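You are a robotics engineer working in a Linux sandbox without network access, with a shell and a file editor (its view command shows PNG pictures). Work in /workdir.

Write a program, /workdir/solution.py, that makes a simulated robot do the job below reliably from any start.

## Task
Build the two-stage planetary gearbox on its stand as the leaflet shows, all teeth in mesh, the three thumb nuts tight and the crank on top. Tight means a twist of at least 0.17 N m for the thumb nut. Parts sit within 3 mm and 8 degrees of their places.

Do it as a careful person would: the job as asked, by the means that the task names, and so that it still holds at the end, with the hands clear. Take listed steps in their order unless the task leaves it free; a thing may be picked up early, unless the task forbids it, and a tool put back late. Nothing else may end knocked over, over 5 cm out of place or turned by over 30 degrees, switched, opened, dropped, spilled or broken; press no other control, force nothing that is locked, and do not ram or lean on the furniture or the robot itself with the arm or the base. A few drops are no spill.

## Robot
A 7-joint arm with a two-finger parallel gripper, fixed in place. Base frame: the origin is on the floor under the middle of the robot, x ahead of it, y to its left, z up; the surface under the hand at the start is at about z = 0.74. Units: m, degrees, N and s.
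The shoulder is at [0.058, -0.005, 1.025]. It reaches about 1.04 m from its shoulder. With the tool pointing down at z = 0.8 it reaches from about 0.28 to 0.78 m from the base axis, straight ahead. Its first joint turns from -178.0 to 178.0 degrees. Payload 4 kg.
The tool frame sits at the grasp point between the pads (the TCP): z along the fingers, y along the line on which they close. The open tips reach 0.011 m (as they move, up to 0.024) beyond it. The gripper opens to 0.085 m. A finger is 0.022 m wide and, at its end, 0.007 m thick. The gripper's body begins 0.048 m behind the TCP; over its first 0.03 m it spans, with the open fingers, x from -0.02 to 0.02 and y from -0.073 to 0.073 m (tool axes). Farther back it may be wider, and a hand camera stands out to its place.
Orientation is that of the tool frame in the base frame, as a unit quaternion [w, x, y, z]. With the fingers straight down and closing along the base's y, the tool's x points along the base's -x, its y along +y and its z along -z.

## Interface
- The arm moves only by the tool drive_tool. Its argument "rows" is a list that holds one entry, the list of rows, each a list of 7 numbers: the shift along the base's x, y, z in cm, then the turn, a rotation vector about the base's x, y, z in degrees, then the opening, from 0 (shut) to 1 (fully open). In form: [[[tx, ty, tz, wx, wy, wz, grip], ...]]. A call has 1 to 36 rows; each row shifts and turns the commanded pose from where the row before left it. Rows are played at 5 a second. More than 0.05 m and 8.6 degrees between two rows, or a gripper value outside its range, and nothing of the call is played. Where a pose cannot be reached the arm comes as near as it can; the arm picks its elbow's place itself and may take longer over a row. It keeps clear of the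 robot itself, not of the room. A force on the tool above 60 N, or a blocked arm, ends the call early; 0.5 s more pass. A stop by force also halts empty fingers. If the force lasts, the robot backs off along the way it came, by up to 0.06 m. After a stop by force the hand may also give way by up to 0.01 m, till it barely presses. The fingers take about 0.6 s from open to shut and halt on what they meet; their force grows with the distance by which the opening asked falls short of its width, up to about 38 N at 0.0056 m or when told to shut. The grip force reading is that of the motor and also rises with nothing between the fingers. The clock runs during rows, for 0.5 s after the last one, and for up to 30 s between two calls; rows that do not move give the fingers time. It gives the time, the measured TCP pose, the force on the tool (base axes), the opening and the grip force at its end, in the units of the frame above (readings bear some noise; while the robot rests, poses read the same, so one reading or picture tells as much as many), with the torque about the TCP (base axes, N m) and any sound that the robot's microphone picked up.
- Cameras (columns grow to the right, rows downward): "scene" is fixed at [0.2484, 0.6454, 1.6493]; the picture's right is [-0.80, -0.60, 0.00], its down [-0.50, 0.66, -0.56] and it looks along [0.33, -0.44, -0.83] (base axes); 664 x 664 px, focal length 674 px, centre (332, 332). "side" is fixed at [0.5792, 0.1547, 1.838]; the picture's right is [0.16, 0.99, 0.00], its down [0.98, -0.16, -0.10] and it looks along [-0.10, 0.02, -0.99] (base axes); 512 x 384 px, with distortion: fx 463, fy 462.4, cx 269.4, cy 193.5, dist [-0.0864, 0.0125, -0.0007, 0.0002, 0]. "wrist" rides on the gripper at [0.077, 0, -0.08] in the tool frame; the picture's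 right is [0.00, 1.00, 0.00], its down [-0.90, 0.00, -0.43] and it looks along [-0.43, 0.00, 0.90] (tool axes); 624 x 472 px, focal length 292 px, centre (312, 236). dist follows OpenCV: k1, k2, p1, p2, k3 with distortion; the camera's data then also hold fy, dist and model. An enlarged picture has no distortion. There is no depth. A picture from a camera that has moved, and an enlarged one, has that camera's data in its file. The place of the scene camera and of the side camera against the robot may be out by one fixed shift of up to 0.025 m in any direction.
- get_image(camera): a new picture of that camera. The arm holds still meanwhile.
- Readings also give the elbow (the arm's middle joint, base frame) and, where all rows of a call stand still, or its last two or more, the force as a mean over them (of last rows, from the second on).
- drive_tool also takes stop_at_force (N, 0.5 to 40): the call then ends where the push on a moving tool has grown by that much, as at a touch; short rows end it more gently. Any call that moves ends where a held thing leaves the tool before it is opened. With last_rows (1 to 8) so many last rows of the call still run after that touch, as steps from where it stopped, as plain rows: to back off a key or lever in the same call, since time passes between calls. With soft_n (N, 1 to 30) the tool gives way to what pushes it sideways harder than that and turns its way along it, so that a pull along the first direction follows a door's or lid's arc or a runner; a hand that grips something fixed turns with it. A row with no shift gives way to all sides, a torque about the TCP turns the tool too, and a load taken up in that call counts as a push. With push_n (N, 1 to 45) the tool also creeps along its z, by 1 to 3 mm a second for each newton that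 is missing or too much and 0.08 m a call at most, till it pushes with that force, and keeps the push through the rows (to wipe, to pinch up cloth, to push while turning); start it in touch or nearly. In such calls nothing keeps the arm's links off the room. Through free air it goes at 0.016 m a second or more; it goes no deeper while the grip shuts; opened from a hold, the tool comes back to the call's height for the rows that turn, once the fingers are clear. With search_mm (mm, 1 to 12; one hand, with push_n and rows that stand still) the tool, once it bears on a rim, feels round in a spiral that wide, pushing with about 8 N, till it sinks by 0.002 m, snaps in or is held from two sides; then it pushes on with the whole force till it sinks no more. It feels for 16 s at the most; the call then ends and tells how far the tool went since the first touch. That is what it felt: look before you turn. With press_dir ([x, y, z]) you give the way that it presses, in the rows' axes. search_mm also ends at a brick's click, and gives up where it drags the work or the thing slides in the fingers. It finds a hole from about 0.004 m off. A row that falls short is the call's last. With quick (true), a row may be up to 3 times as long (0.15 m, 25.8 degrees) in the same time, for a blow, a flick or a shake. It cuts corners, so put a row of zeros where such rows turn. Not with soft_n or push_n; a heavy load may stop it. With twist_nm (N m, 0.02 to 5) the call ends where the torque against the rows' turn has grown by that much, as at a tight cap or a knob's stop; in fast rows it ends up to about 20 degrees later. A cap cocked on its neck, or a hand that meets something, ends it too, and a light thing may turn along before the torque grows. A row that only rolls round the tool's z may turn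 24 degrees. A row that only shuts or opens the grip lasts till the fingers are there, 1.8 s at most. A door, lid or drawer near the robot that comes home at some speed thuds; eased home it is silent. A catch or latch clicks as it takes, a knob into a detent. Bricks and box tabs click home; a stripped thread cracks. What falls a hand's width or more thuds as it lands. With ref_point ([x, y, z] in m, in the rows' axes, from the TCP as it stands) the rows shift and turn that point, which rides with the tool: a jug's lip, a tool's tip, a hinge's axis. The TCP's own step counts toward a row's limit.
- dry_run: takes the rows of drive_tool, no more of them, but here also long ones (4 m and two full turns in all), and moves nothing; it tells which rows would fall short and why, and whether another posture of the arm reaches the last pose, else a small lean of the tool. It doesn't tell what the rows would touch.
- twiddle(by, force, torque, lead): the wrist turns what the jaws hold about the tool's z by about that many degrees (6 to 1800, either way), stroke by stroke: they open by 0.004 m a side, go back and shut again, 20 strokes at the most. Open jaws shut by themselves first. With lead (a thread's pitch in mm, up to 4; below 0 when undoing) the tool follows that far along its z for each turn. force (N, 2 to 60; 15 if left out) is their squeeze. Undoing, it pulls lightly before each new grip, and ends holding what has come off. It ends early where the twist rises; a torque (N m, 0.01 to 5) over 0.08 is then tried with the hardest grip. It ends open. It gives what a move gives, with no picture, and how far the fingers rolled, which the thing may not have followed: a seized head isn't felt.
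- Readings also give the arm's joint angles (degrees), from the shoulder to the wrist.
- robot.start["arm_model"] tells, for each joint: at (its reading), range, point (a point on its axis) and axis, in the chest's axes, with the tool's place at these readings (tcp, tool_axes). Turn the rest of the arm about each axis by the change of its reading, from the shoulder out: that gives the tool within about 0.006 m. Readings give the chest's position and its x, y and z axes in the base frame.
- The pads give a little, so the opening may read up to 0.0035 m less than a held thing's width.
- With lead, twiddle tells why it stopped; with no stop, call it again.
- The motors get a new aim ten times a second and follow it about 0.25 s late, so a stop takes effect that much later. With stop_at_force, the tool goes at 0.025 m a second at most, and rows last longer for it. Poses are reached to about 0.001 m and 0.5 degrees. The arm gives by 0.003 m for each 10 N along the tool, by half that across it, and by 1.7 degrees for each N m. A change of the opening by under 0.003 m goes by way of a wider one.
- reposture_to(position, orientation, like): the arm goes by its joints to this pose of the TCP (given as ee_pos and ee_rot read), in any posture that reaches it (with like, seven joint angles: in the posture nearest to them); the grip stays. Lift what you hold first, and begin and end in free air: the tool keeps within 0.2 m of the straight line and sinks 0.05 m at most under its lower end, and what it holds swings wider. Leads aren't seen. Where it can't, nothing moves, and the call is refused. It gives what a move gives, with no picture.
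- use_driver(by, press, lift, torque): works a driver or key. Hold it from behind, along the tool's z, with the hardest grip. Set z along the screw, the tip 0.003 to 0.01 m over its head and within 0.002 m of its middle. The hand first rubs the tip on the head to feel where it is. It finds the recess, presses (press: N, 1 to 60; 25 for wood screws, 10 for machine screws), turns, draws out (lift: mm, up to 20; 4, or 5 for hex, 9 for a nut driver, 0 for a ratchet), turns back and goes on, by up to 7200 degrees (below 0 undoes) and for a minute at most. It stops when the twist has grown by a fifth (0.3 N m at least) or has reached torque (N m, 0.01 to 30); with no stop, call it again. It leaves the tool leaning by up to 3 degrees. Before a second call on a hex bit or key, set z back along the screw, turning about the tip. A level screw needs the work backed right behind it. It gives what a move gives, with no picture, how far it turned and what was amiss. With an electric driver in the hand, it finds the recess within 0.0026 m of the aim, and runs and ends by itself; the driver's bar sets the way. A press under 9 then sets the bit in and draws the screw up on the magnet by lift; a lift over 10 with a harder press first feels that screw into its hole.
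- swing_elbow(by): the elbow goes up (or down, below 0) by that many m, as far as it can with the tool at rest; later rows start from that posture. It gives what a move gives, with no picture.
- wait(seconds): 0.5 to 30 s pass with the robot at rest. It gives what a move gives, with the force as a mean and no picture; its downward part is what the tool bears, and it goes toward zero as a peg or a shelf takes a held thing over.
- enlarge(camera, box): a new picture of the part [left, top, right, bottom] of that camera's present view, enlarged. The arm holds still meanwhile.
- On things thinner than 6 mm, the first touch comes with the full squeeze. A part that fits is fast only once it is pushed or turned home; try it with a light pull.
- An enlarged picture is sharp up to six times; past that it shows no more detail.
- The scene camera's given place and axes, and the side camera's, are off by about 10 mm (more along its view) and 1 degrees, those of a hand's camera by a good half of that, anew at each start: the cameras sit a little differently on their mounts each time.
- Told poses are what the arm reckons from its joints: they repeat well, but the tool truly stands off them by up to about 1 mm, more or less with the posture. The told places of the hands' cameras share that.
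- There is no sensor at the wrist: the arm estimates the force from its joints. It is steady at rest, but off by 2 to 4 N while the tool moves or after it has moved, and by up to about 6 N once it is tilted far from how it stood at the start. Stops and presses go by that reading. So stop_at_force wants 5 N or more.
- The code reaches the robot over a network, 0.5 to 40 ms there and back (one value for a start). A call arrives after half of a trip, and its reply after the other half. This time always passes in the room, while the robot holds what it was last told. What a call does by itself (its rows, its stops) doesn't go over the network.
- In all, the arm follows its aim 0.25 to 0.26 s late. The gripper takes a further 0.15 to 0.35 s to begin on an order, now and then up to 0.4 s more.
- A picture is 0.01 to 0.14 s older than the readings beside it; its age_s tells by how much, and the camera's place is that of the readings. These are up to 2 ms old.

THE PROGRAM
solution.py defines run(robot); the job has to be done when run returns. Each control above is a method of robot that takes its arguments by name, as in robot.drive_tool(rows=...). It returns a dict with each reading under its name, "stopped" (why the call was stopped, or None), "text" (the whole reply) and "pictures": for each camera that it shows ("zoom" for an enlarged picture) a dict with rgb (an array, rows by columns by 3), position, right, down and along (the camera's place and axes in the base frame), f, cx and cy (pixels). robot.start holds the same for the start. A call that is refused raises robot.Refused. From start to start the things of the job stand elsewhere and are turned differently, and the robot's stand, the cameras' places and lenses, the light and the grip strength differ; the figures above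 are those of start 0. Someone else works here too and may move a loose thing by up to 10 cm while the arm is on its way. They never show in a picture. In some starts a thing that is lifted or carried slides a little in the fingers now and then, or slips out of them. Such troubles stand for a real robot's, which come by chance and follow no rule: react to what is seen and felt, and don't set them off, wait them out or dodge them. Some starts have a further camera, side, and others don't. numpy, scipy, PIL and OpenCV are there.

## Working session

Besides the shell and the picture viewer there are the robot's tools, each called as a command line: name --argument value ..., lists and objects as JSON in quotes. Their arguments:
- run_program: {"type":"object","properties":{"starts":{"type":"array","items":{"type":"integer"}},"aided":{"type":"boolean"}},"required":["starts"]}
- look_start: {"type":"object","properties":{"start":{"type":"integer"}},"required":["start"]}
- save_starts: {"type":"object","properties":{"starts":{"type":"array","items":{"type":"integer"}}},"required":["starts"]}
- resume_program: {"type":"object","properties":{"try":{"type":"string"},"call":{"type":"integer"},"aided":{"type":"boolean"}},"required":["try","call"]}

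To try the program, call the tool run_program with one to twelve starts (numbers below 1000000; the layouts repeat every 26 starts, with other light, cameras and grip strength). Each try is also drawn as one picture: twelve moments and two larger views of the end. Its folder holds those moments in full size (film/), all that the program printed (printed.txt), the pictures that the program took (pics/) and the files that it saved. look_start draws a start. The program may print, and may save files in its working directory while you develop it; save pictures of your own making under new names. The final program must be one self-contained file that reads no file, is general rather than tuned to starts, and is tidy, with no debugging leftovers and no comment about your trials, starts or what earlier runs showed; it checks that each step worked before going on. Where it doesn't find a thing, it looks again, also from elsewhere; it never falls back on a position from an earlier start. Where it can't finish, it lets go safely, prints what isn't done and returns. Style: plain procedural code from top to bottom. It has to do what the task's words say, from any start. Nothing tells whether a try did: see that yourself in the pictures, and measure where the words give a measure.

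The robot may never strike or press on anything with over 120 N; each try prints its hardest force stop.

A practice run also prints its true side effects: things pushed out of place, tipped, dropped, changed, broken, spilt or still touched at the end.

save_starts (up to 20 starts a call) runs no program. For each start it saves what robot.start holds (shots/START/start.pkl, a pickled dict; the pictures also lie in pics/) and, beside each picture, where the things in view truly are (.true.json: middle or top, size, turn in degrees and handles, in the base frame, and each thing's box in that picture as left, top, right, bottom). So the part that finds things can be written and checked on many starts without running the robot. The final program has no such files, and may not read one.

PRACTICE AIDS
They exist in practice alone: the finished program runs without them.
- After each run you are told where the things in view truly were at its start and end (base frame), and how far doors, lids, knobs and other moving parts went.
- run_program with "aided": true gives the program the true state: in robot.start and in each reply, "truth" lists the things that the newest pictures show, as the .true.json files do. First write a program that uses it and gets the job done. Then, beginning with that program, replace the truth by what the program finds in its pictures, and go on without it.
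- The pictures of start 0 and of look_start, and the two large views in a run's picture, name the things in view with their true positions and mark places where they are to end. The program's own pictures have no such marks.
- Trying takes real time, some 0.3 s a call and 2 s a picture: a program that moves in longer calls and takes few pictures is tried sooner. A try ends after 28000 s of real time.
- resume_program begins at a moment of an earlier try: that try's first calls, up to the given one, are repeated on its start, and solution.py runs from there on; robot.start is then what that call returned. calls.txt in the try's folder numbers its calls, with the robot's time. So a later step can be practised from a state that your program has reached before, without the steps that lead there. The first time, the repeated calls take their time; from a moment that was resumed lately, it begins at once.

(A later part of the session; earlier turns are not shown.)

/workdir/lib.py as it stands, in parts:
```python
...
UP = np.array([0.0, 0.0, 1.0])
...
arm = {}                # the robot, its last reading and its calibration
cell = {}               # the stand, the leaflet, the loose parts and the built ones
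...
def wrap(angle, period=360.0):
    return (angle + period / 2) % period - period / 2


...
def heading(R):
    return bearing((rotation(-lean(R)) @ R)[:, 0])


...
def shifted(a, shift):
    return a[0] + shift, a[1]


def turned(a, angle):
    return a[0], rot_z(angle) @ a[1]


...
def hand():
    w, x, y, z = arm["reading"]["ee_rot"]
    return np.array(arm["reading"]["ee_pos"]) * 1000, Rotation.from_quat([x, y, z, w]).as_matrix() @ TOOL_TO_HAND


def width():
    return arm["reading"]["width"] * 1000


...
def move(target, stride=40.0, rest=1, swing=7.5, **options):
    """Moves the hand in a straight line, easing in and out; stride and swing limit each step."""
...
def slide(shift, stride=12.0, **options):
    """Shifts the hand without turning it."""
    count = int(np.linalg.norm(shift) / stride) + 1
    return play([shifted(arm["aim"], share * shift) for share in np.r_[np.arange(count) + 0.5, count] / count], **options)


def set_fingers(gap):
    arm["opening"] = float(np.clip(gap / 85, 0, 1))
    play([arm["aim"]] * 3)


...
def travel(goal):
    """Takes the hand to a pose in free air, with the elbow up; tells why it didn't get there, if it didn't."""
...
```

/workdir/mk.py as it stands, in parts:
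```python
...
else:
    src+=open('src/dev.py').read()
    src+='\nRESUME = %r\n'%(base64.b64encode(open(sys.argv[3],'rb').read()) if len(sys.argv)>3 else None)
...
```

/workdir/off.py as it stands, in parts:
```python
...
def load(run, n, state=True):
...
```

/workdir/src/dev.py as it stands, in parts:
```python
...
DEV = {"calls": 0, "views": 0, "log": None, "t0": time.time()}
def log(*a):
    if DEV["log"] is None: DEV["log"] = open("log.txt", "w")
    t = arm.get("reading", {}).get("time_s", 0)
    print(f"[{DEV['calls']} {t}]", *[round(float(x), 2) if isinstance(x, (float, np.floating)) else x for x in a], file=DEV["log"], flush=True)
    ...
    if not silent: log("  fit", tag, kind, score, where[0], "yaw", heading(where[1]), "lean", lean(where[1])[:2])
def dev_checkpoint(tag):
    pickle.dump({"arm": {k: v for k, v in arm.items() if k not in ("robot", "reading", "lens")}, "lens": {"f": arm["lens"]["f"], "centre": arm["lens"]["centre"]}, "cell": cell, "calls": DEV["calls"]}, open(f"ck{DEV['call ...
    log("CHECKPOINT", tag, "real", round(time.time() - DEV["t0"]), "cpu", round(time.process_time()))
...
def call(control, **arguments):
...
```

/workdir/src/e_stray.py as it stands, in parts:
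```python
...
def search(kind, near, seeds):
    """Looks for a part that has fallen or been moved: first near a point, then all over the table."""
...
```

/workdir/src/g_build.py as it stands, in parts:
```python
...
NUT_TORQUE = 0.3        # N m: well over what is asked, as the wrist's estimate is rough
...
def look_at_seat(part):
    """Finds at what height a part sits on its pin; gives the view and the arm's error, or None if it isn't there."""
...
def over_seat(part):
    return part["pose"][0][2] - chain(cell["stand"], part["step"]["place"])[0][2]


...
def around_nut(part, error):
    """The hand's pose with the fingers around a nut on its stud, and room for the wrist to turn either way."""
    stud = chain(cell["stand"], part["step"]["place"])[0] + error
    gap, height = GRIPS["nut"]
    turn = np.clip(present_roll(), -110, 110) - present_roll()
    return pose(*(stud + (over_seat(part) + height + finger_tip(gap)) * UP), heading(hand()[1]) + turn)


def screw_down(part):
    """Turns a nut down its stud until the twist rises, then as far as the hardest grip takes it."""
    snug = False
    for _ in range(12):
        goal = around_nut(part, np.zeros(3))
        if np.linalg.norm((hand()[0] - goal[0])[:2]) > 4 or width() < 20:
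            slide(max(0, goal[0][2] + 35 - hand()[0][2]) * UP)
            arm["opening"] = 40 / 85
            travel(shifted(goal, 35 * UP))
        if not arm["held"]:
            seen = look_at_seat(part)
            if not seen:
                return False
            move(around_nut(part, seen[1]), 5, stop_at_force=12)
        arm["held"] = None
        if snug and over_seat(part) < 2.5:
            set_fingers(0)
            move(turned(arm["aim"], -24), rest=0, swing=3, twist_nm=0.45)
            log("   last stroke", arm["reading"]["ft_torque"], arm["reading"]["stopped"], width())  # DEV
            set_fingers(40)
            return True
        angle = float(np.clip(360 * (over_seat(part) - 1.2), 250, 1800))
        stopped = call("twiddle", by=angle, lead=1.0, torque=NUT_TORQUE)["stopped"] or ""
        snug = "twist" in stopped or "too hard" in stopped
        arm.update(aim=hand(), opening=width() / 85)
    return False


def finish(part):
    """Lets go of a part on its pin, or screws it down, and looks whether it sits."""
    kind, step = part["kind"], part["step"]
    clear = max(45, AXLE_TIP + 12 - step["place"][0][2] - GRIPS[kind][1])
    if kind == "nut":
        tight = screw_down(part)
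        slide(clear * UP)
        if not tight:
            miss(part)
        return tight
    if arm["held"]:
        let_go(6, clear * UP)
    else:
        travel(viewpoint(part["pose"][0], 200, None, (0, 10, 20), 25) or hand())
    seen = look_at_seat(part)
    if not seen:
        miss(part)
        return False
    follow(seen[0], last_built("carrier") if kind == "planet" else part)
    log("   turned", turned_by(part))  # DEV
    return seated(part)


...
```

```bash
cd /workdir; python3 - <<'E'
p='src/g_build.py'; s=open(p).read()
old=s[s.index('def screw_down(part):'):s.index('def finish(part):')]
new='''def screw_down(part):
    """Turns a nut down its stud until the twist rises or the fingers slip, then tightens it with the hardest grip."""
    snug = False
    for _ in range(12):
        goal = around_nut(part, np.zeros(3))
        if np.linalg.norm((hand()[0] - goal[0])[:2]) > 4 or width() < 20:
            slide(max(0, goal[0][2] + 35 - hand()[0][2]) * UP)
            arm["opening"] = 40 / 85
            travel(shifted(goal, 35 * UP))
        if not arm["held"]:
            seen = look_at_seat(part)
            if not seen:
                return False
            move(around_nut(part, seen[1]), 5, stop_at_force=12)
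        arm["held"], left = None, over_seat(part)
        if snug and left < 2.5:
            set_fingers(0)
            move(turned(arm["aim"], -40), rest=0, swing=3, twist_nm=0.45)
            log("   last stroke", arm["reading"]["ft_torque"], arm["reading"]["stopped"], width())  # DEV
            dev_tight(part)  # DEV
            set_fingers(40)
            return True
        # The last run is longer than the thread that is left, with a pitch of 1 mm.
        last = left < 1.7
        angle = float(np.clip(360 * (left + 0.3 if last else left - 1), 250, 1800))
        stopped = call("twiddle", by=angle, lead=1.0, torque=NUT_TORQUE, force=20)["stopped"] or ""
        snug = "twist" in stopped or "too hard" in stopped or (last and not stopped)
        arm.update(aim=hand(), opening=width() / 85)
    return False


'''
s=s.replace(old,new); open(p,'w').write(s)
s=open('src/dev.py').read().replace("def dev_checkpoint(tag):","def dev_tight(part): pass\ndef dev_checkpoint(tag):"); open('src/dev.py','w').write(s)
E
cat > src/x_tight.py <<'E'

def dev_tight(part):
    def tz(): return call("wait", seconds=0.5)["ft_torque"][2]
    def yaw():
        look_at_seat(part); return round(heading(part["pose"][1]), 1)
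    set_fingers(40); log("EXP open", tz(), "yaw", yaw())
    # free run for the bias
    out = []
    for k in range(4):
        move(turned(arm["aim"], -3), rest=0, swing=3); out.append(tz())
    log("EXP free", out)
    set_fingers(0); out = []
    for k in range(12):
        move(turned(arm["aim"], -3), rest=0, swing=3); out.append(tz())
    log("EXP shut", out, arm["reading"]["gripper_force"])
    set_fingers(40); log("EXP open", tz(), "yaw", yaw())
    for limit in (0.17, 0.22, 0.27):
        move(turned(arm["aim"], 30)); move(turned(arm["aim"], -3)); set_fingers(0); a = heading(hand()[1])
        stopped = move(turned(arm["aim"], -30), rest=0, swing=2, twist_nm=limit)
        log("EXP limit", limit, bool(stopped), wrap(heading(hand()[1]) - a))
        set_fingers(40)
    log("EXP open", tz(), "yaw", yaw())
_install = install
def install(step):
    return len(cell["built"]) < 17 and _install(step)
E
grep CHECKPOINT runs/016_start83/log.txt | sed -n '16,17p'; grep CHECKPOINT runs/016_start87/log.txt | sed -n '16,17p'; python3 mk.py dev x_tight.py runs/016_start87/ck0398.pkl
```

```text
[542 1076.8] CHECKPOINT sun real 1761 cpu 251
[675 2045.2] CHECKPOINT nut real 3447 cpu 301
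[398 734.3] CHECKPOINT sun real 1293 cpu 139
[491 1455.0] CHECKPOINT nut real 3536 cpu 163
```

resume_program --try "016_start87" --call 398

```text
start 87: the program ran to its end; ended at 1407 s after 176 calls; force stops 0; side effects: none; picture: runs/017_start87/film.png
truly, at the start (base frame, m): planet gear middle [0.754, 0.436, 0.75], turned -79.0 degrees; planet gear middle [0.456, 0.321, 0.75], turned 153.0 degrees; planet gear middle [0.691, 0.384, 0.75], turned 122.0 degrees; planet carrier middle [0.518, 0.205, 0.752], turned 88.0 degrees; sun gear middle [0.447, 0.248, 0.755], turned 59.0 degrees; ring gear middle [0.638, 0.234, 0.745], turned -93.0 degrees; planet gear middle [0.59, -0.348, 0.75], turned -86.0 degrees; planet gear middle [0.468, -0.329, 0.75], turned 17.0 degrees; planet gear middle [0.679, -0.378, 0.75], turned 10.0 degrees; planet carrier middle [0.502, -0.152, 0.752], turned -13.0 degrees; sun gear middle [0.512, -0.241, 0.755], turned -12.0 degrees; ring gear middle [0.638, -0.194, 0.745], turned -87.0 degrees; spacer middle [0.463, -0.017, 0.75], turned 162.0 degrees; spacer middle [0.601, -0.095, 0.75], turned 70.0 degrees; spacer middle [0.511, -0.084, 0.75], turned 171.0 degrees; crank middle [0.512, 0.413, 0.757], turned 9.0 degrees
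truly, at the end (base frame, m): planet gear middle [0.629, -0.006, 0.811], turned -75.0 degrees; planet gear middle [0.585, 0.021, 0.781], turned 82.0 degrees; planet gear middle [0.63, 0.046, 0.811], turned -167.0 degrees; planet carrier middle [0.618, 0.013, 0.805], turned 28.0 degrees; sun gear middle [0.615, 0.02, 0.816], turned 30.0 degrees; ring gear middle [0.61, 0.011, 0.806], turned 149.0 degrees; planet gear middle [0.629, -0.007, 0.781], turned -128.0 degrees; planet gear middle [0.631, 0.045, 0.781], turned 172.0 degrees; planet gear middle [0.585, 0.021, 0.811], turned 15.0 degrees; planet carrier middle [0.618, 0.013, 0.775], turned 28.0 degrees; sun gear middle [0.615, 0.02, 0.786], turned 21.0 degrees; ring gear middle [0.625, 0.02, 0.776], turned -90.0 degrees; spacer middle [0.581, -0.039, 0.791], turned 68.0 degrees; spacer middle [0.581, 0.078, 0.791], turned 104.0 degrees; crank middle [0.512, 0.413, 0.757], turned 9.0 degrees; thumb nut middle [0.461, 0.117, 0.747], turned -94.0 degrees
Not done: nut, crank
```

```bash
cd /workdir; ls runs | tail -3; grep -E "EXP|twiddle|SEATED|last stroke|CHECKPOINT|Error" runs/017_start87/log.txt | cut -c1-220
```

```text
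016_start88
016_start90
017_start87
[412 755.2]    ! twiddle {'by': 1800.0, 'lead': 1.0, 'torque': 0.3, 'force': 20} fingers rolled: 900.0 | strokes: 6 [0.683, 0.0193, 0.8447] [-1.3, 1.0, 1.7] 0.04
[413 817.7] SEATED nut 0.88 [0.09 0.35 4.43] lean 0.07
[415 821.1]    ! twiddle {'by': 1235.6716952240731, 'lead': 1.0, 'torque': 0.3, 'force': 20} fingers rolled: 790.0 | strokes: 5 [0.683, 0.0194, 0.8425] [-0.6, 0.5, -0.9] 0.04
[416 881.2] SEATED nut 0.91 [0.15 0.23 2.15] lean 0.12
[418 884.5]    ! twiddle {'by': 415.2907471607705, 'lead': 1.0, 'torque': 0.3, 'force': 20} fingers rolled: 415.0 | strokes: 3 [0.683, 0.0194, 0.8403] [-0.4, -0.9, 1.0] 0.04
[419 917.3] SEATED nut 0.9 [0.2  0.25 0.84] lean 0.11
[421 920.4]    ! twiddle {'by': 410.8713777520852, 'lead': 1.0, 'torque': 0.3, 'force': 20} fingers rolled: 411.0 | strokes: 3 [0.6833, 0.0196, 0.8401] [-2.0, 0.4, 2.0] 0.04
[422 956.9] SEATED nut 0.92 [0.14 0.16 0.76] lean 0.23
[425 965.2]    last stroke [0.05, -0.09, -0.04] None 24.0
[428 967.8] SEATED nut 0.91 [0.13 0.24 0.61] lean 0.16
[428 967.8] EXP open -0.13 yaw -9.4
[436 976.1] EXP free [-0.03, 0.0, -0.06, 0.16]
[464 1027.2] EXP shut [0.07, 0.03, 0.05, 0.01, -0.09, 0.03, -0.11, -0.08, 0.01, 0.08, 0.07, 0.11] 22.3
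[467 1029.7] SEATED nut 0.89 [0.03 0.07 1.89] lean 0.18
[467 1029.7] EXP open 0.01 yaw -0.7
[473 1057.2] EXP limit 0.17 True 109.57
[478 1066.6] EXP limit 0.22 False -29.6
[483 1076.5] EXP limit 0.27 False -30.19
[486 1079.0] SEATED nut 0.88 [ 0.09 -0.22  2.06] lean 0.29
[486 1079.0] EXP open 0.03 yaw -8.0
[488 1082.2] CHECKPOINT nut real 1828 cpu 8
[502 1102.8]    ! twiddle {'by': 1800.0, 'lead': 1.0, 'torque': 0.3, 'force': 20} fingers rolled: 850.0 | strokes: 6 [0.5807, 0.0784, 0.8434] [-1.7, -1.0, 1.2] 0.04
[503 1164.3] SEATED nut 0.85 [-0.3   0.2   4.59] lean 0.07
[505 1168.3]    ! twiddle {'by': 1293.7758412300172, 'lead': 1.0, 'torque': 0.3, 'force': 20} fingers rolled: 810.0 | strokes: 6 [0.581, 0.0779, 0.8421] [-0.2, -0.3, 1.9] 0.04
[506 1229.0] SEATED nut 0.84 [-0.47  0.17  2.53] lean 0.04
[508 1232.8]    ! twiddle {'by': 549.8525932951407, 'lead': 1.0, 'torque': 0.3, 'force': 20} fingers rolled: 550.0 | strokes: 5 [0.5808, 0.0781, 0.8388] [-0.2, -0.8, 0.4] 0.04
[509 1279.2] SEATED nut 0.85 [-0.03  0.3   0.75] lean 0.21
[511 1281.0]    ! twiddle {'by': 378.66792114198506, 'lead': 1.0, 'torque': 0.3, 'force': 20} fingers rolled: 379.0 | strokes: 6 [0.5805, 0.0777, 0.8398] [-0.5, -0.3, 0.3] 0.04
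[512 1328.0] SEATED nut 0.86 [0.09 0.04 0.76] lean 0.1
[515 1335.6]    last stroke [0.06, -0.05, 0.15] None 24.8
[518 1338.2] SEATED nut 0.86 [-0.04 -0.02  0.66] lean 0.11
[518 1338.2] EXP open 0.03 yaw 44.6
[526 1346.0] EXP free [0.04, 0.07, 0.02, -0.06]
[551 1371.1] EXP shut [-0.03, -0.01, 0.03, 0.1, 0.11, 0.15, 0.14, 0.15, 0.1, 0.02, -0.15, -0.17] 22.7
[554 1373.8] SEATED nut 0.88 [-0.3   0.29  0.37] lean 0.19
[554 1373.8] EXP open -0.01 yaw 43.0
[558 1380.0] EXP limit 0.17 True -2.75
[563 1386.8] EXP limit 0.22 True -0.47
[568 1396.8] EXP limit 0.27 False -29.41
[571 1399.4] SEATED nut 0.86 [-0.2  -0.07  0.49] lean 0.08
[571 1399.4] EXP open 0.08 yaw 42.2
[573 1402.5] CHECKPOINT nut real 2712 cpu 13
```

```bash
cd /workdir; cat src/x_nut.py | head -60; grep -l "NUT\b\|probe" runs/00*/log.txt runs/01[01]*/log.txt runs/00*/printed.txt 2>/dev/null | head; python3 - <<'E'
import pickle,glob
out=[]
for r in sorted(glob.glob('/workdir/runs/01[246]_*')):
    for f in sorted(glob.glob(r+'/v*.pkl'))[:60]:
        d=pickle.load(open(f,'rb'))
        if d['arm'].get('held'): out.append((round(d['reading']['gripper_force']),r.split('start')[1])); break
print(sorted(out))
E
```

```text
def nut_yaw(part, tag):
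    view = look(part["pose"][0] + 12 * UP, 45)
    score, seen = locate(view, "nut", part["pose"], 1.5, 12, (), (0.3, 0.3, 2, 0.3, 0.3, 8), 4)
    dev_fit("nut", view, "nut", seen, score, quiet=True)
    part["pose"] = pose(*seen[0], heading(seen[1]))
    return heading(seen[1])

def curve(part, n, step):
    set_fingers(0)
    play([(np.zeros(3), np.zeros(3))] * 2)
    log("CURVE base", heading(hand()[1]), arm["reading"]["ft_torque"], arm["reading"]["contact_force"], nut_yaw(part, ""))
    for i in range(n):
        play([(np.zeros(3), -step / 2 * UP)] * 2 + [(np.zeros(3), np.zeros(3))])
        log("CURVE", (i + 1) * step, heading(hand()[1]), arm["reading"]["ft_torque"], arm["reading"]["contact_force"], nut_yaw(part, ""))
    set_fingers(33)
    log("CURVE open", heading(hand()[1]), arm["reading"]["ft_torque"], nut_yaw(part, ""))

def run(robot):
    models.update({kind: make_model(solids) for kind, solids in shapes().items()})
    try:
        dev_restore(robot, RESUME)
        for index, torque in ((15, 0.25), (17, 0.45)):
            step = leaflet_steps()[index]
            fetch("nut")
            place = chain(cell["stand"], step["place"])
            entry = step["tip"] - step["place"][0][2]
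            _, room, turn = best_turn(place, 15, 40, obstacles())
            goal = hand_for((place[0], rot_z(turn) @ place[1]))
            travel(shifted(goal, (entry + 25) * UP))
            view = look(place[0] + (entry + 15) * UP, 120)
            measure_held(view)
            place, phase = seat(step, see_stand(view), view)
            goal = hand_for((place[0], rot_z(turn) @ place[1]))
            settle(shifted(goal, (entry + 3) * UP))
            slide(-12 * UP, 1, stop_at_force=6)
            log("touch", hand()[0] - goal[0], entry, arm["reading"]["contact_force"])
            part = dict(in_hand()[0], step=step)
            arm["held"] = None
            for i in range(6):
                r = call("twiddle", by=1800, lead=1.0, torque=torque)
                arm["opening"] = width() / 85
                part["pose"] = np.r_[place[0][:2], hand()[0][2] - goal[0][2] + place[0][2]], part["pose"][1]
                nut_yaw(part, "")
                log("at", hand()[0] - goal[0], heading(hand()[1]), "nut", part["pose"][0] - place[0])
                move(pose(*place[0][:2], part["pose"][0][2] + 5 + finger_tip(24.5), heading(hand()[1])))
                if i == 0 and index == 15: curve(part, 4, 4)
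                if r["stopped"]: break
            curve(part, 24, 3)
            slide(45 * UP, 10)
            cell["built"].append(part)
        step = leaflet_steps()[18]
        install(step)
    except Exception:
        log(traceback.format_exc()); print(traceback.format_exc()[-600:])
[(20, '61'), (21, '12'), (21, '27'), (21, '83'), (22, '59'), (23, '63'), (23, '79'), (23, '87'), (23, '88'), (24, '33'), (24, '57'), (24, '8'), (24, '86'), (25, '90'), (28, '55'), (29, '30'), (30, '11'), (30, '34'), (30, '56'), (30, '81'), (36, '10'), (36, '28'), (36, '85'), (37, '7'), (37, '78'), (39, '80'), (39, '82'), (41, '9'), (42, '84'), (43, '52'), (43, '53'), (43, '62'), (44, '6')]
```

```bash
cd /workdir; for f in $(grep -l CURVE runs/*/log.txt); do echo $f $(grep -m1 "gripper_force" $(dirname $f)/calls.txt 2>/dev/null | cut -c1-80); grep -E "CURVE|twiddle" $f | python3 -c "
import sys,re
o=[]
for l in sys.stdin:
    if 'twiddle' in l: o.append('\n'+re.search(r'twiddle (\{.*?\})',l)[1]+l[l.index('fingers'):][:90].strip()+'\n'); continue
    tz=re.findall(r'\[([^\[\]]*)\]',l)[1].split(',')[2]; t=l.split()
    o.append(f'{t[3]}:{tz.strip()}/{float(t[-1]):.1f}')
print(' '.join(o))"; done; ls runs/017_start87 | grep -v "^[vf]0"; head -5 runs/017_start87/calls.txt | cut -c1-200
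```

```text
runs/009_start7/log.txt

{'by': 1800, 'lead': 1.0, 'torque': 0.25}fingers rolled: 860.0 | strokes: 6 [0.6827, 0.2714, 0.8419] [-1.3, 0.5, 1.7] 0.04
 base:0.02/-24.9 4:-0.03/-28.9 8:-0.12/-32.7 12:-0.05/-36.6 16:-0.08/-40.7 open:-0.12/-40.7 
{'by': 1800, 'lead': 1.0, 'torque': 0.25}fingers rolled: 890.0 | strokes: 6 [0.6827, 0.2709, 0.8408] [-1.4, 1.0, -0.2] 0.04
 
{'by': 1800, 'lead': 1.0, 'torque': 0.25}fingers rolled: 399.0 | strokes: 5 | stopped: the twist at the wrist rose to the torque as
 base:-0.11/-36.8 3:0.24/-37.3 6:0.16/-39.5 9:0.1/-41.6 12:0.18/-43.5 15:0.12/-44.4 18:0.09/-44.7 21:0.07/-44.9 24:0.07/-45.1 27:0.19/-45.1 30:0.08/-45.2 33:0.0/-45.3 36:0.09/-45.2 39:0.16/-45.4 42:0.2/-45.7 45:0.34/-46.2 48:0.29/-46.7 51:0.22/-47.0 54:0.15/-47.2 57:0.14/-47.4 60:0.18/-47.5 63:0.11/-47.5 66:0.01/-47.5 69:0.09/-47.5 72:0.17/-47.6 open:-0.05/-47.7 
{'by': 1800, 'lead': 1.0, 'torque': 0.45}fingers rolled: 950.0 | strokes: 6 [0.5805, 0.2117, 0.8438] [-0.3, 0.6, -0.3] 0.04
 
{'by': 1800, 'lead': 1.0, 'torque': 0.45}fingers rolled: 1030.0 | strokes: 6 [0.5811, 0.2123, 0.8395] [-0.2, 0.0, 1.1] 0.04
 
{'by': 1800, 'lead': 1.0, 'torque': 0.45}fingers rolled: 244.0 | strokes: 4 | stopped: the twist at the wrist rose to the torque as
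 base:0.15/23.0 3:0.28/22.7 6:0.42/22.0 9:0.12/21.5 12:0.22/21.2 15:0.05/20.9 18:0.23/20.8 21:0.14/20.7 24:0.07/20.7 27:-0.05/20.7 30:0.0/20.7 33:0.09/20.4 36:0.11/20.1 39:0.14/19.7 42:0.06/19.3 45:0.1/19.1 48:0.15/18.9 51:0.15/18.8 54:0.14/18.8 57:0.03/18.7 60:-0.03/18.7 63:0.12/18.7 66:0.34/18.5 69:0.29/18.1 72:0.28/17.6 open:0.11/17.6
calls.txt
ck0488.pkl
ck0573.pkl
film
film.png
log.txt
pics
printed.txt
solution.py
trace.txt
1 5.0 s drive_tool
2 5.0 s enlarge
3 9.6 s drive_tool
4 9.7 s enlarge
5 12.9 s drive_tool
```

```bash
cd /workdir && wc -l src/*.py && cat mk.py && cat src/a_geom.py
```

```text
  226 src/a_geom.py
  232 src/b_vision.py
  315 src/c_motion.py
  261 src/d_find.py
   76 src/dev.py
  197 src/e_stray.py
  308 src/f_handle.py
  251 src/g_build.py
   37 src/w_run.py
   19 src/x_acc.py
   24 src/x_build.py
    7 src/x_drop.py
    4 src/x_drop3.py
   56 src/x_nut.py
    3 src/x_short.py
   15 src/x_survey.py
   25 src/x_tight.py
 2056 total
import sys,re,base64
# usage: mk.py final | mk.py dev main.py [checkpoint]
import glob
parts=sorted(glob.glob('src/[a-w]_*.py'))
src=''.join(open(f).read() for f in parts)
if sys.argv[1]=='final':
    src=''.join(l for l in src.splitlines(True) if not l.rstrip().endswith('# DEV'))
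    src=src.rstrip()+'\n'
else:
    src+=open('src/dev.py').read()
    src+='\nRESUME = %r\n'%(base64.b64encode(open(sys.argv[3],'rb').read()) if len(sys.argv)>3 else None)
    src+='if RESUME: dev_resume()\n'
    if len(sys.argv)>2 and sys.argv[2]!='-': src+=open('src/'+sys.argv[2]).read()
open('solution.py' if sys.argv[1]!='lib' else 'lib.py','w').write(src)
"""Builds the two-stage planetary gearbox on its stand, in the order of the leaflet.

Units are mm, degrees and N.  A pose is a pair (position, rotation matrix).
The hand frame is the tool frame turned so that its z points up along the wrist;
the hand camera is on its +x side and the fingers close along its y.
The stand frame has its origin on the axle, on top of the blue disc, with x toward the leaflet.
Things are found by fitting the edges of their shapes to pictures of the hand camera.
"""
from itertools import product

import cv2
import numpy as np
from scipy.ndimage import gaussian_filter
from scipy.spatial import cKDTree
from scipy.spatial.transform import Rotation

UP = np.array([0.0, 0.0, 1.0])
TOOL_TO_HAND = np.diag([1.0, -1.0, -1.0])

TABLE = -22.9           # table top, in the stand frame
STUD_CIRCLE = 68.0
STUD_TIP = 61.2
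AXLE_TIP = 70.2
PIN_CIRCLE = 30.0
PIN_TIP = 23.8          # above the carrier's underside
STUDS = (0, 120, 240)
EITHER_WAY_UP = ("spacer", "ring")

arm = {}                # the robot, its last reading and its calibration
cell = {}               # the stand, the leaflet, the loose parts and the built ones
models = {}             # edge models of all things


# ---------------------------------------------------------------- geometry

def unit(v):
    return v / np.maximum(np.linalg.norm(v, axis=-1, keepdims=True), 1e-12)


def wrap(angle, period=360.0):
    return (angle + period / 2) % period - period / 2


def bearing(v):
    return float(np.degrees(np.arctan2(v[1], v[0])))


def rotation(vector):
    return Rotation.from_rotvec(vector, degrees=True).as_matrix()


def turn_between(R0, R1):
    return Rotation.from_matrix(R1 @ R0.T).as_rotvec(degrees=True)


def rot_z(angle):
    return rotation([0, 0, angle])


def lean(R):
    """The rotation vector that tips the vertical over to the frame's z axis."""
    axis = np.cross(UP, R[:, 2])
    return unit(axis) * np.degrees(np.arctan2(np.linalg.norm(axis), R[2, 2]))


def tipped(R):
    return float(np.degrees(np.arccos(np.clip(R[2, 2], -1, 1))))


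def heading(R):
    return bearing((rotation(-lean(R)) @ R)[:, 0])


def pose(x=0.0, y=0.0, z=0.0, yaw=0.0, pitch=0.0):
    return np.array([x, y, z], float), rot_z(yaw) @ rotation([0, pitch, 0])


def chain(*poses):
    p, R = poses[0]
    for q, Q in poses[1:]:
        p, R = p + R @ q, R @ Q
    return p, R


def inverse(a):
    return -a[1].T @ a[0], a[1].T


def apply(a, points):
    return np.asarray(points, float) @ a[1].T + a[0]


def shifted(a, shift):
    return a[0] + shift, a[1]


def turned(a, angle):
    return a[0], rot_z(angle) @ a[1]


def spun(a, angle):
    """The pose turned about its own z axis."""
    return a[0], a[1] @ rot_z(angle)


def nudged(a, change):
    """The pose shifted by change[:3] and turned about its origin by change[3:6]."""
    return a[0] + change[:3], rotation(change[3:6]) @ a[1]


# ---------------------------------------------------------------- shapes
# A solid is a stack of (outline, z); an outline that runs clockwise is a hole.

def circle(r, corners=48, x=0.0, turn=0.0):
    a = np.radians(turn + np.arange(corners) * 360 / corners)
    return np.c_[x + r * np.cos(a), r * np.sin(a)]


def rectangle(x0, x1, half):
    return np.array([[x1, -half], [x1, half], [x0, half], [x0, -half]], float)


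def rounded_bar(x0, x1, half):
    a = np.radians(np.linspace(-90, 90, 13))
    return np.r_[np.c_[x1 + half * np.cos(a), half * np.sin(a)], [[x0, half], [x0, -half]]]


def prism(outline, z0, z1):
    return [(outline, z0), (outline, z1)]


def lathe(profile, corners=48, x=0.0, turn=0.0):
    return [(circle(r, corners, x, turn), z) for r, z in profile]


def bore(r, height, corners=32, x=0.0, turn=0.0):
    return prism(circle(r, corners, x, turn)[::-1], 0, height)


def around(solid, count):
    turns = [rot_z(i * 360 / count)[:2, :2] for i in range(count)]
    return [[(outline @ R.T, z) for outline, z in solid] for R in turns]


def tooth(flank, height):
    """A tooth from its (radius, half width) pairs, with a roof at either end."""
    outline = np.array([(r, -w) for r, w in flank] + flank[::-1], float)
    ridge = outline * [1, 0.33]
    return [(ridge, 0), (outline, 1.6), (outline, height - 1.6), (ridge, height)]


def shapes():
    """The solids of each thing, listed so that later ones cover earlier ones."""
    gear = around(tooth([(11.6, 1.7), (13.6, 1.95), (15.3, 1.6), (17.1, 0.55)], 10), 12)
    gear.append(prism(circle(11.9), 0, 10))
    a = np.radians(np.arange(112) * 360 / 112)
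    knurl = circle(1, 112) * (12.05 + 0.42 * np.cos(14 * a))[:, None]
    return {
        "planet": gear + [lathe([(7.5, 10), (7.5, 19.6), (7.1, 20)]), bore(3.82, 20)],
        "sun": gear + [prism(circle(10), 10, 21.5),
                       lathe([(8.1, 21.5), (8.1, 28), (6.43, 29.85)], 6), bore(3.3, 29.85)],
        "spacer": [lathe([(7.1, 0), (7.48, 0.4), (7.48, 19.6), (7.1, 20)]), bore(3.42, 20)],
        "nut": [prism(circle(6.5, 32), 0, 3.5),
                [(knurl * 0.97, 3.5), (knurl, 3.85), (knurl, 13.2), (knurl * 0.97, 13.55)],
                bore(3.33, 13.55)],
        "carrier": around(prism(rounded_bar(9, PIN_CIRCLE, 7), 0, 7.5), 3)
        + [prism(circle(13), 0, 7.5), bore(8.65, 7.5, 6)]
        + around(lathe([(3.5, 7.5), (3.5, 21.8), (1.96, PIN_TIP)], 24, PIN_CIRCLE), 3),
        "crank": [prism(rounded_bar(-20, 36, 7), 0, 7.5), prism(circle(13), 0, 7.5),
                  bore(8.65, 7.5, 6, turn=30), lathe([(11, 0), (11, 15.8), (10.1, 16.8)], x=-26),
                  lathe([(6.5, 7.5), (6.5, 31.9), (5.55, 32.8)], x=36)],
        "ring": around(prism(rectangle(52, 64, 7), 0, 9.8), 3)
        + around(prism(circle(8.9, 32, STUD_CIRCLE), 0, 9.8), 3)
        + [prism(circle(57.05, 96), 0, 9.8), bore(47.9, 9.8, 96)]
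        + around(bore(3.4, 9.8, 24, STUD_CIRCLE), 3)
        + around(tooth([(43.1, 0.74), (45.5, 2.1), (47.9, 3.45)], 9.8), 36),
        "stand": [prism(rectangle(-90.2, 92, 105.05), TABLE, -4.7), prism(circle(40.1, 96), -4.7, 0),
                  prism(circle(6.1, 32), 0, 7.05),
                  lathe([(3, 7.05), (3, AXLE_TIP - 2.1), (1.5, AXLE_TIP)], 24)]
        + around(prism(circle(10.05, 48, STUD_CIRCLE), -4.7, 8), 3)
        + around(lathe([(3, 8), (3, STUD_TIP - 1.5), (2.05, STUD_TIP)], 24, STUD_CIRCLE), 3),
        "leaflet": [[(rectangle(0, 2, 210), 2), (rectangle(150, 152, 210), 262)]],
    }


def make_model(solids):
    """Samples the edges of the solids, and maps their tops and bottoms to tell what they hide."""
    span = max(np.abs(outline).max() for solid in solids for outline, _ in solid) + 2
    grid = max(0.2, span / 400)
    top = np.full((int(2 * span / grid),) * 2, -99, np.float32)
    bottom = -top
    edges = []
    for solid in solids:
        here = np.array([np.c_[outline, np.full(len(outline), z)] for outline, z in solid])
        after = np.roll(here, -1, axis=1)
        sides = unit(np.cross((after - here)[:-1] + (after - here)[1:], np.diff(here + after, axis=0)))
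        lid = np.broadcast_to(UP, here[:1].shape)
        faces = np.concatenate([-lid, sides, lid])
        crease = np.zeros(here.shape[:2] + (1,))
        crease[[0, -1]] = 1
        edges.append(np.dstack([here, after, faces[:-1], faces[1:], crease]))
        hollow = np.cross(here[0], after[0])[:, 2].sum() < 0
        if not hollow:
            edges.append(np.dstack([here[:-1], here[1:], sides, np.roll(sides, 1, axis=1), crease[1:] * 0]))
        for low, high in zip(here[:-1], here[1:]):
            for level in np.linspace(low, high, 5):
                corners = np.int32((level[:, :2] + span) / grid * 16)
                inside = cv2.fillPoly(np.zeros(top.shape, np.uint8), [corners], 1, shift=4) > 0
                top[inside] = -99 if hollow else level[0, 2]
                bottom[inside] = np.minimum(bottom[inside], level[0, 2])
    edges = np.concatenate([e.reshape(-1, 13) for e in edges])
    lengths = np.linalg.norm(edges[:, 3:6] - edges[:, :3], axis=1)
    counts = np.maximum(1, np.round(lengths / max(0.6, span / 70))).astype(int)
    share = np.concatenate([(np.arange(n) + 0.5) / n for n in counts])[:, None]
    edges = np.repeat(edges, counts, axis=0)
    along = edges[:, 3:6] - edges[:, :3]
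    points = edges[:, :3] + share * along
    rows, cols = np.nonzero(top[::10, ::10] > -99)
    surface = np.c_[cols * 10 * grid - span, rows * 10 * grid - span, top[rows * 10, cols * 10]]
    cloud = np.r_[surface, points]
    cloud = cloud[np.unique(np.round(cloud / 1.5), axis=0, return_index=True)[1]]
    return {"points": points, "along": unit(along), "below": edges[:, 6:9], "above": edges[:, 9:12],
            "crease": edges[:, 12] > 0, "top": top, "bottom": bottom, "span": span, "grid": grid,
            "box": np.array([points.min(axis=0), points.max(axis=0)]), "height": float(top.max()),
            "cloud": cloud, "middle": cloud.mean(axis=0)}
```

```bash
cd /workdir && cat src/g_build.py src/w_run.py
```

```text
# ---------------------------------------------------------------- building

NUT_TRAVEL = 7.0        # from the start of the thread to the ring
NUT_TORQUE = 0.3        # N m: well over what is asked, as the wrist's estimate is rough


def leaflet_steps():
    """Each part in the leaflet's order: its place in the stand frame, the tip it goes over and its symmetry."""
    def step(kind, radius, angle, z, yaw, tip, period):
        return {"kind": kind, "tip": tip, "period": period, "place": pose(*(rot_z(angle)[:2, 0] * radius), z, yaw)}

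    steps = []
    for carrier, ring, sun in ((0, 8, 7.5), (29.6, 37.8, 37.6)):
        steps.append(step("carrier", 0, 0, carrier, 60, AXLE_TIP, 120))
        steps.append(step("ring", 0, 0, ring, 0, STUD_TIP, 120))
        steps += [step("planet", PIN_CIRCLE, a + 60, carrier + 7.5, 15, carrier + PIN_TIP, 30) for a in STUDS]
        steps.append(step("sun", 0, 0, sun, 0, AXLE_TIP, 60))
        steps += [step("nut" if carrier else "spacer", STUD_CIRCLE, a, ring + 9.8, 0, STUD_TIP, 15) for a in STUDS]
    return steps + [step("crank", 0, 0, 59.8, -90, AXLE_TIP, 360)]


def last_built(kind):
    return next((p for p in reversed(cell["built"]) if p["kind"] == kind), None)


def turned_by(part):
    """How far a built part is turned from the leaflet's picture."""
    step = part["step"]
    return wrap(heading(part["pose"][1]) - heading(cell["stand"][1] @ step["place"][1]), step["period"])


def in_the_way(where):
    """The things on the stand or over it that may hide the one with this pose."""
    return [p for p in fixed_things() + cell["loose"] + in_hand() if p["pose"] is not where and on_plate(p["pose"][0])]


def anchor(view):
    """Shifts a view so that it shows the stand at its known place; gives the arm's error in this posture."""
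    others = in_the_way(cell["stand"])
    score, seen = locate(view, "stand", cell["stand"], 2.5, 0, others, (2, 2, 0.5, 0.02, 0.02, 0.1))
    dev_fit("base", view, "stand", seen, score, others)  # DEV
    error = seen[0] - cell["stand"][0] if score > 0.6 else np.zeros(3)
    log("   stand off", error)  # DEV
    view["pose"] = shifted(view["pose"], -error)
    return error


def planets_on(carrier):
    return [p for p in cell["built"] if p["kind"] == "planet" and p["pose"][0][2] > carrier["pose"][0][2]]


def follow(view, part):
    """Updates the pose of a built part that has play or may have been turned, if enough of it shows."""
    kind, others = part["kind"], in_the_way(part["pose"])
    if len(visible_edges(view, models[kind], part["pose"], others)[0]) > 100:
        for swing, least in ((4, 0.65), (60, 0.72)):
            score, seen = locate(view, kind, part["pose"], 1.5, swing, others, (1, 1, 0.15, 0.3, 0.3, 3))
            dev_fit("follow", view, kind, seen, score, others)  # DEV
            if score > least:
                for planet in planets_on(part) if kind == "carrier" else ():
                    planet["pose"][0][:2] = chain(seen, inverse(part["pose"]), planet["pose"])[0][:2]
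                part["pose"] = hexagon_checked([view], seen) if kind == "sun" else seen
                return


def seat(step):
    """Where a part has to go as things stand now, and by how much it has to be turned to mesh."""
    place, kind, phase = chain(cell["stand"], step["place"]), step["kind"], 0.0
    carrier, sun = last_built("carrier"), last_built("sun")
    if kind == "planet":
        pins = apply(carrier["pose"], [(*rot_z(a)[:2, 0] * PIN_CIRCLE, PIN_TIP - 4) for a in STUDS])
        for planet in planets_on(carrier):
            pins = np.delete(pins, np.linalg.norm(pins - planet["pose"][0], axis=1).argmin(), axis=0)
        place[0][:2] = pins[np.linalg.norm(pins - place[0], axis=1).argmin(), :2]
        phase = wrap(-2 * turned_by(carrier), 30)
    elif kind == "sun":
        phase = wrap(4 * turned_by(carrier), 180)
    elif kind in ("carrier", "crank") and sun:
        phase = turned_by(sun)
    return place, phase


def hand_for(place):
    """The hand's pose that has the held part at this place."""
    return chain(place, inverse(arm["held"]["pose"]))


def thread_on(step):
    """Lowers the held part over its pin and onto its place; a nut only as far as its thread."""
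    kind = step["kind"]
    place, phase = seat(step)
    entry = step["tip"] - step["place"][0][2]
    depth, force = (NUT_TRAVEL - 1, 6) if kind == "nut" else (0, 12)
    above = max(AXLE_TIP + 14 - step["place"][0][2], entry + 25)
    turns = np.arange(0, 360, step["period"])
    _, room, index = best_goal([hand_for(turned(place, a + phase / 2)) for a in turns], above, obstacles())
    goal = hand_for(turned(place, turns[index]))
    log("PLACE", kind, "room", room, "roll", roll(goal), "heading", wrap(heading(goal[1]) - heading(cell["stand"][1])))  # DEV
    if np.isinf(room) or travel(shifted(goal, above * UP)):
        return False
    for x, y, twist in ((0, 0, 0), (0, 0, 0), (1, 0, 9), (-0.5, 0.9, -9), (-0.5, -0.9, 15)):
        if holding() and abs(hand()[0][2] - goal[0][2] - entry - 25) > 3:
            move(shifted(goal, (entry + 25) * UP), 12)
        if not holding():
            return False
        view = look(place[0] + (entry + 15) * UP, 170 if kind == "ring" else 120)
        measure_held(view)
        if not (holding() and sits_well()):
            break
        error = anchor(view)
        if kind in ("planet", "sun"):
            follow(view, last_built("carrier"))
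        place, phase = seat(step)
        place = turned(shifted(place, error + [x, y, 0]), turns[index])
        phase += twist if kind != "ring" else 0
        goal = hand_for(turned(place, phase))
        move(shifted(goal, (entry + 3) * UP), 12)
        log("   above", hand()[0] - goal[0], turn_between(goal[1], hand()[1]), "phase", phase, arm["reading"]["contact_force"])  # DEV
        if holding() and not move(shifted(goal, (entry - 5) * UP), 2, rest=0, stop_at_force=force):
            move(shifted(goal, depth * UP), 1 if kind == "nut" else 3, rest=0, stop_at_force=force)
        log("   down", hand()[0] - goal[0], turn_between(goal[1], hand()[1]), arm["reading"]["contact_force"], arm["reading"]["ft_torque"])  # DEV
        if holding() and hand()[0][2] - goal[0][2] < depth + 2.5:
            if kind in ("sun", "carrier", "crank") and abs(phase) > 1.5:
                move(hand_for(place), rest=0, swing=3, twist_nm=0.3)
            return holding()
    slide((goal[0][2] + above - hand()[0][2]) * UP)
    return False


def look_at_seat(part):
    """Finds at what height a part sits on its pin; gives the view and the arm's error, or None if it isn't there."""
    kind, others = part["kind"], in_the_way(part["pose"])
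    level = chain(cell["stand"], part["step"]["place"])[0][2]
    view = look(part["pose"][0] + 8 * UP, {"ring": 170, "nut": 100}.get(kind, 120))
    error = anchor(view)
    guess = pose(*part["pose"][0][:2], level + 9, heading(part["pose"][1]))
    guesses = [turned(guess, a) for a in spread({"nut": 12, "planet": 15, "spacer": 0, "ring": 0}.get(kind, 6), 3)]
    found = rank_poses([view], kind, guesses, shift_grid(0.6, 1.2, 1.2, 11), 0.6, others)[0]
    score, seen = refine([view], kind, found, (1, 1, 2, 0.5, 0.5, 5), 1.0, others)
    dev_fit("built", view, kind, seen, score, others)  # DEV
    log("SEATED", kind, score, apply(inverse(cell["stand"]), seen[0]) - part["step"]["place"][0], "lean", tipped(seen[1]))  # DEV
    if score < 0.6:
        return None
    part["pose"] = seen
    return view, error


def over_seat(part):
    return part["pose"][0][2] - chain(cell["stand"], part["step"]["place"])[0][2]


def seated(part):
    """Whether a part is down on its pin and, where that matters, turned as the leaflet shows."""
    kind, step = part["kind"], part["step"]
    return (np.linalg.norm((part["pose"][0] - seat(step)[0][0])[:2]) < 3 and tipped(part["pose"][1]) < 8
            and over_seat(part) < (NUT_TRAVEL + 8 if kind == "nut" else 3)
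            and (kind not in ("carrier", "ring", "crank") or abs(turned_by(part)) < 7))


def around_nut(part, error):
    """The hand's pose with the fingers around a nut on its stud, and room for the wrist to turn either way."""
    stud = chain(cell["stand"], part["step"]["place"])[0] + error
    gap, height = GRIPS["nut"]
    turn = np.clip(present_roll(), -110, 110) - present_roll()
    return pose(*(stud + (over_seat(part) + height + finger_tip(gap)) * UP), heading(hand()[1]) + turn)


def screw_down(part):
    """Turns a nut down its stud until the twist rises or the fingers slip, then tightens it with the hardest grip."""
    snug = False
    for _ in range(12):
        goal = around_nut(part, np.zeros(3))
        if np.linalg.norm((hand()[0] - goal[0])[:2]) > 4 or width() < 20:
            slide(max(0, goal[0][2] + 35 - hand()[0][2]) * UP)
            arm["opening"] = 40 / 85
            travel(shifted(goal, 35 * UP))
        if not arm["held"]:
            seen = look_at_seat(part)
            if not seen:
                return False
            move(around_nut(part, seen[1]), 5, stop_at_force=12)
        arm["held"], left = None, over_seat(part)
        if snug and left < 2.5:
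            set_fingers(0)
            move(turned(arm["aim"], -40), rest=0, swing=3, twist_nm=0.45)
            log("   last stroke", arm["reading"]["ft_torque"], arm["reading"]["stopped"], width())  # DEV
            dev_tight(part)  # DEV
            set_fingers(40)
            return True
        # The last run is longer than the thread that is left, with a pitch of 1 mm.
        last = left < 1.7
        angle = float(np.clip(360 * (left + 0.3 if last else left - 1), 250, 1800))
        stopped = call("twiddle", by=angle, lead=1.0, torque=NUT_TORQUE, force=20)["stopped"] or ""
        snug = "twist" in stopped or "too hard" in stopped or (last and not stopped)
        arm.update(aim=hand(), opening=width() / 85)
    return False


def finish(part):
    """Lets go of a part on its pin, or screws it down, and looks whether it sits."""
    kind, step = part["kind"], part["step"]
    clear = max(45, AXLE_TIP + 12 - step["place"][0][2] - GRIPS[kind][1])
    if kind == "nut":
        tight = screw_down(part)
        slide(clear * UP)
        if not tight:
            miss(part)
        return tight
    if arm["held"]:
        let_go(6, clear * UP)
    else:
        travel(viewpoint(part["pose"][0], 200, None, (0, 10, 20), 25) or hand())
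    seen = look_at_seat(part)
    if not seen:
        miss(part)
        return False
    follow(seen[0], last_built("carrier") if kind == "planet" else part)
    log("   turned", turned_by(part))  # DEV
    return seated(part)


def install(step):
    """Fetches a part and fits it, doing whatever comes next until it sits; tells whether it does."""
    kind, vain_searches = step["kind"], 0
    for _ in range(40):
        part = None
        if holding():
            if sits_well() and thread_on(step):
                part = dict(in_hand()[0], step=step)
                cell["loose"].append(part)
            elif holding():
                set_aside()
        elif cell["missing"]:
            lost, cell["missing"] = cell["missing"]["pose"][0], None
            if vain_searches > 2:
                return False
            on_pin = [shifted(turned(*seat(step)), h * UP) for h in (0, 9)]
            vain_searches += not search(kind, lost, on_pin if on_plate(lost) else [])
            for found in cell["loose"]:
                if found["kind"] == kind and seated(dict(found, step=step)):
                    part, found["step"] = found, step
        else:
            take(kind)
        if part and finish(part):
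            forget(part)
            part["pose"][0][2] -= over_seat(part)
            cell["built"].append(part)
            return True
    return False


# ---------------------------------------------------------------- the job

def prepare():
    """Finds the stand, the leaflet and the parts."""
    if not (find_stand() and (calibrate() or calibrate())):
        return False
    find_leaflet()
    survey()
    log("survey", {k: count(k) for k in NEEDED})  # DEV
    corners = apply(cell["stand"], [(x, y, 0) for x in (-90, 90) for y in (-105, 105)])
    places = [*corners, *(part["pose"][0] for part in cell["loose"])]
    cell["field"] = cv2.convexHull(np.float32(places)[:, :2].copy())
    dev_checkpoint("survey")  # DEV
    return True


def withdraw():
    """Puts down what the hand still holds, and takes the hand clear of the work."""
    for _ in range(3):
        if holding():
            set_aside()
    travel(chain(cell["stand"], pose(-120, 0, 220, -90)))


def run(robot):
    models.update({kind: make_model(solids) for kind, solids in shapes().items()})
    cell.update(loose=[], built=[], blocked=[], missing=None)
    start_arm(robot)
    steps = leaflet_steps()
    if prepare():
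        while steps and install(steps[0]):
            dev_checkpoint(steps[0]["kind"])  # DEV
            steps.pop(0)
        withdraw()
    print("Not done: " + ", ".join(step["kind"] for step in steps) if steps else "The gearbox is built.")
```

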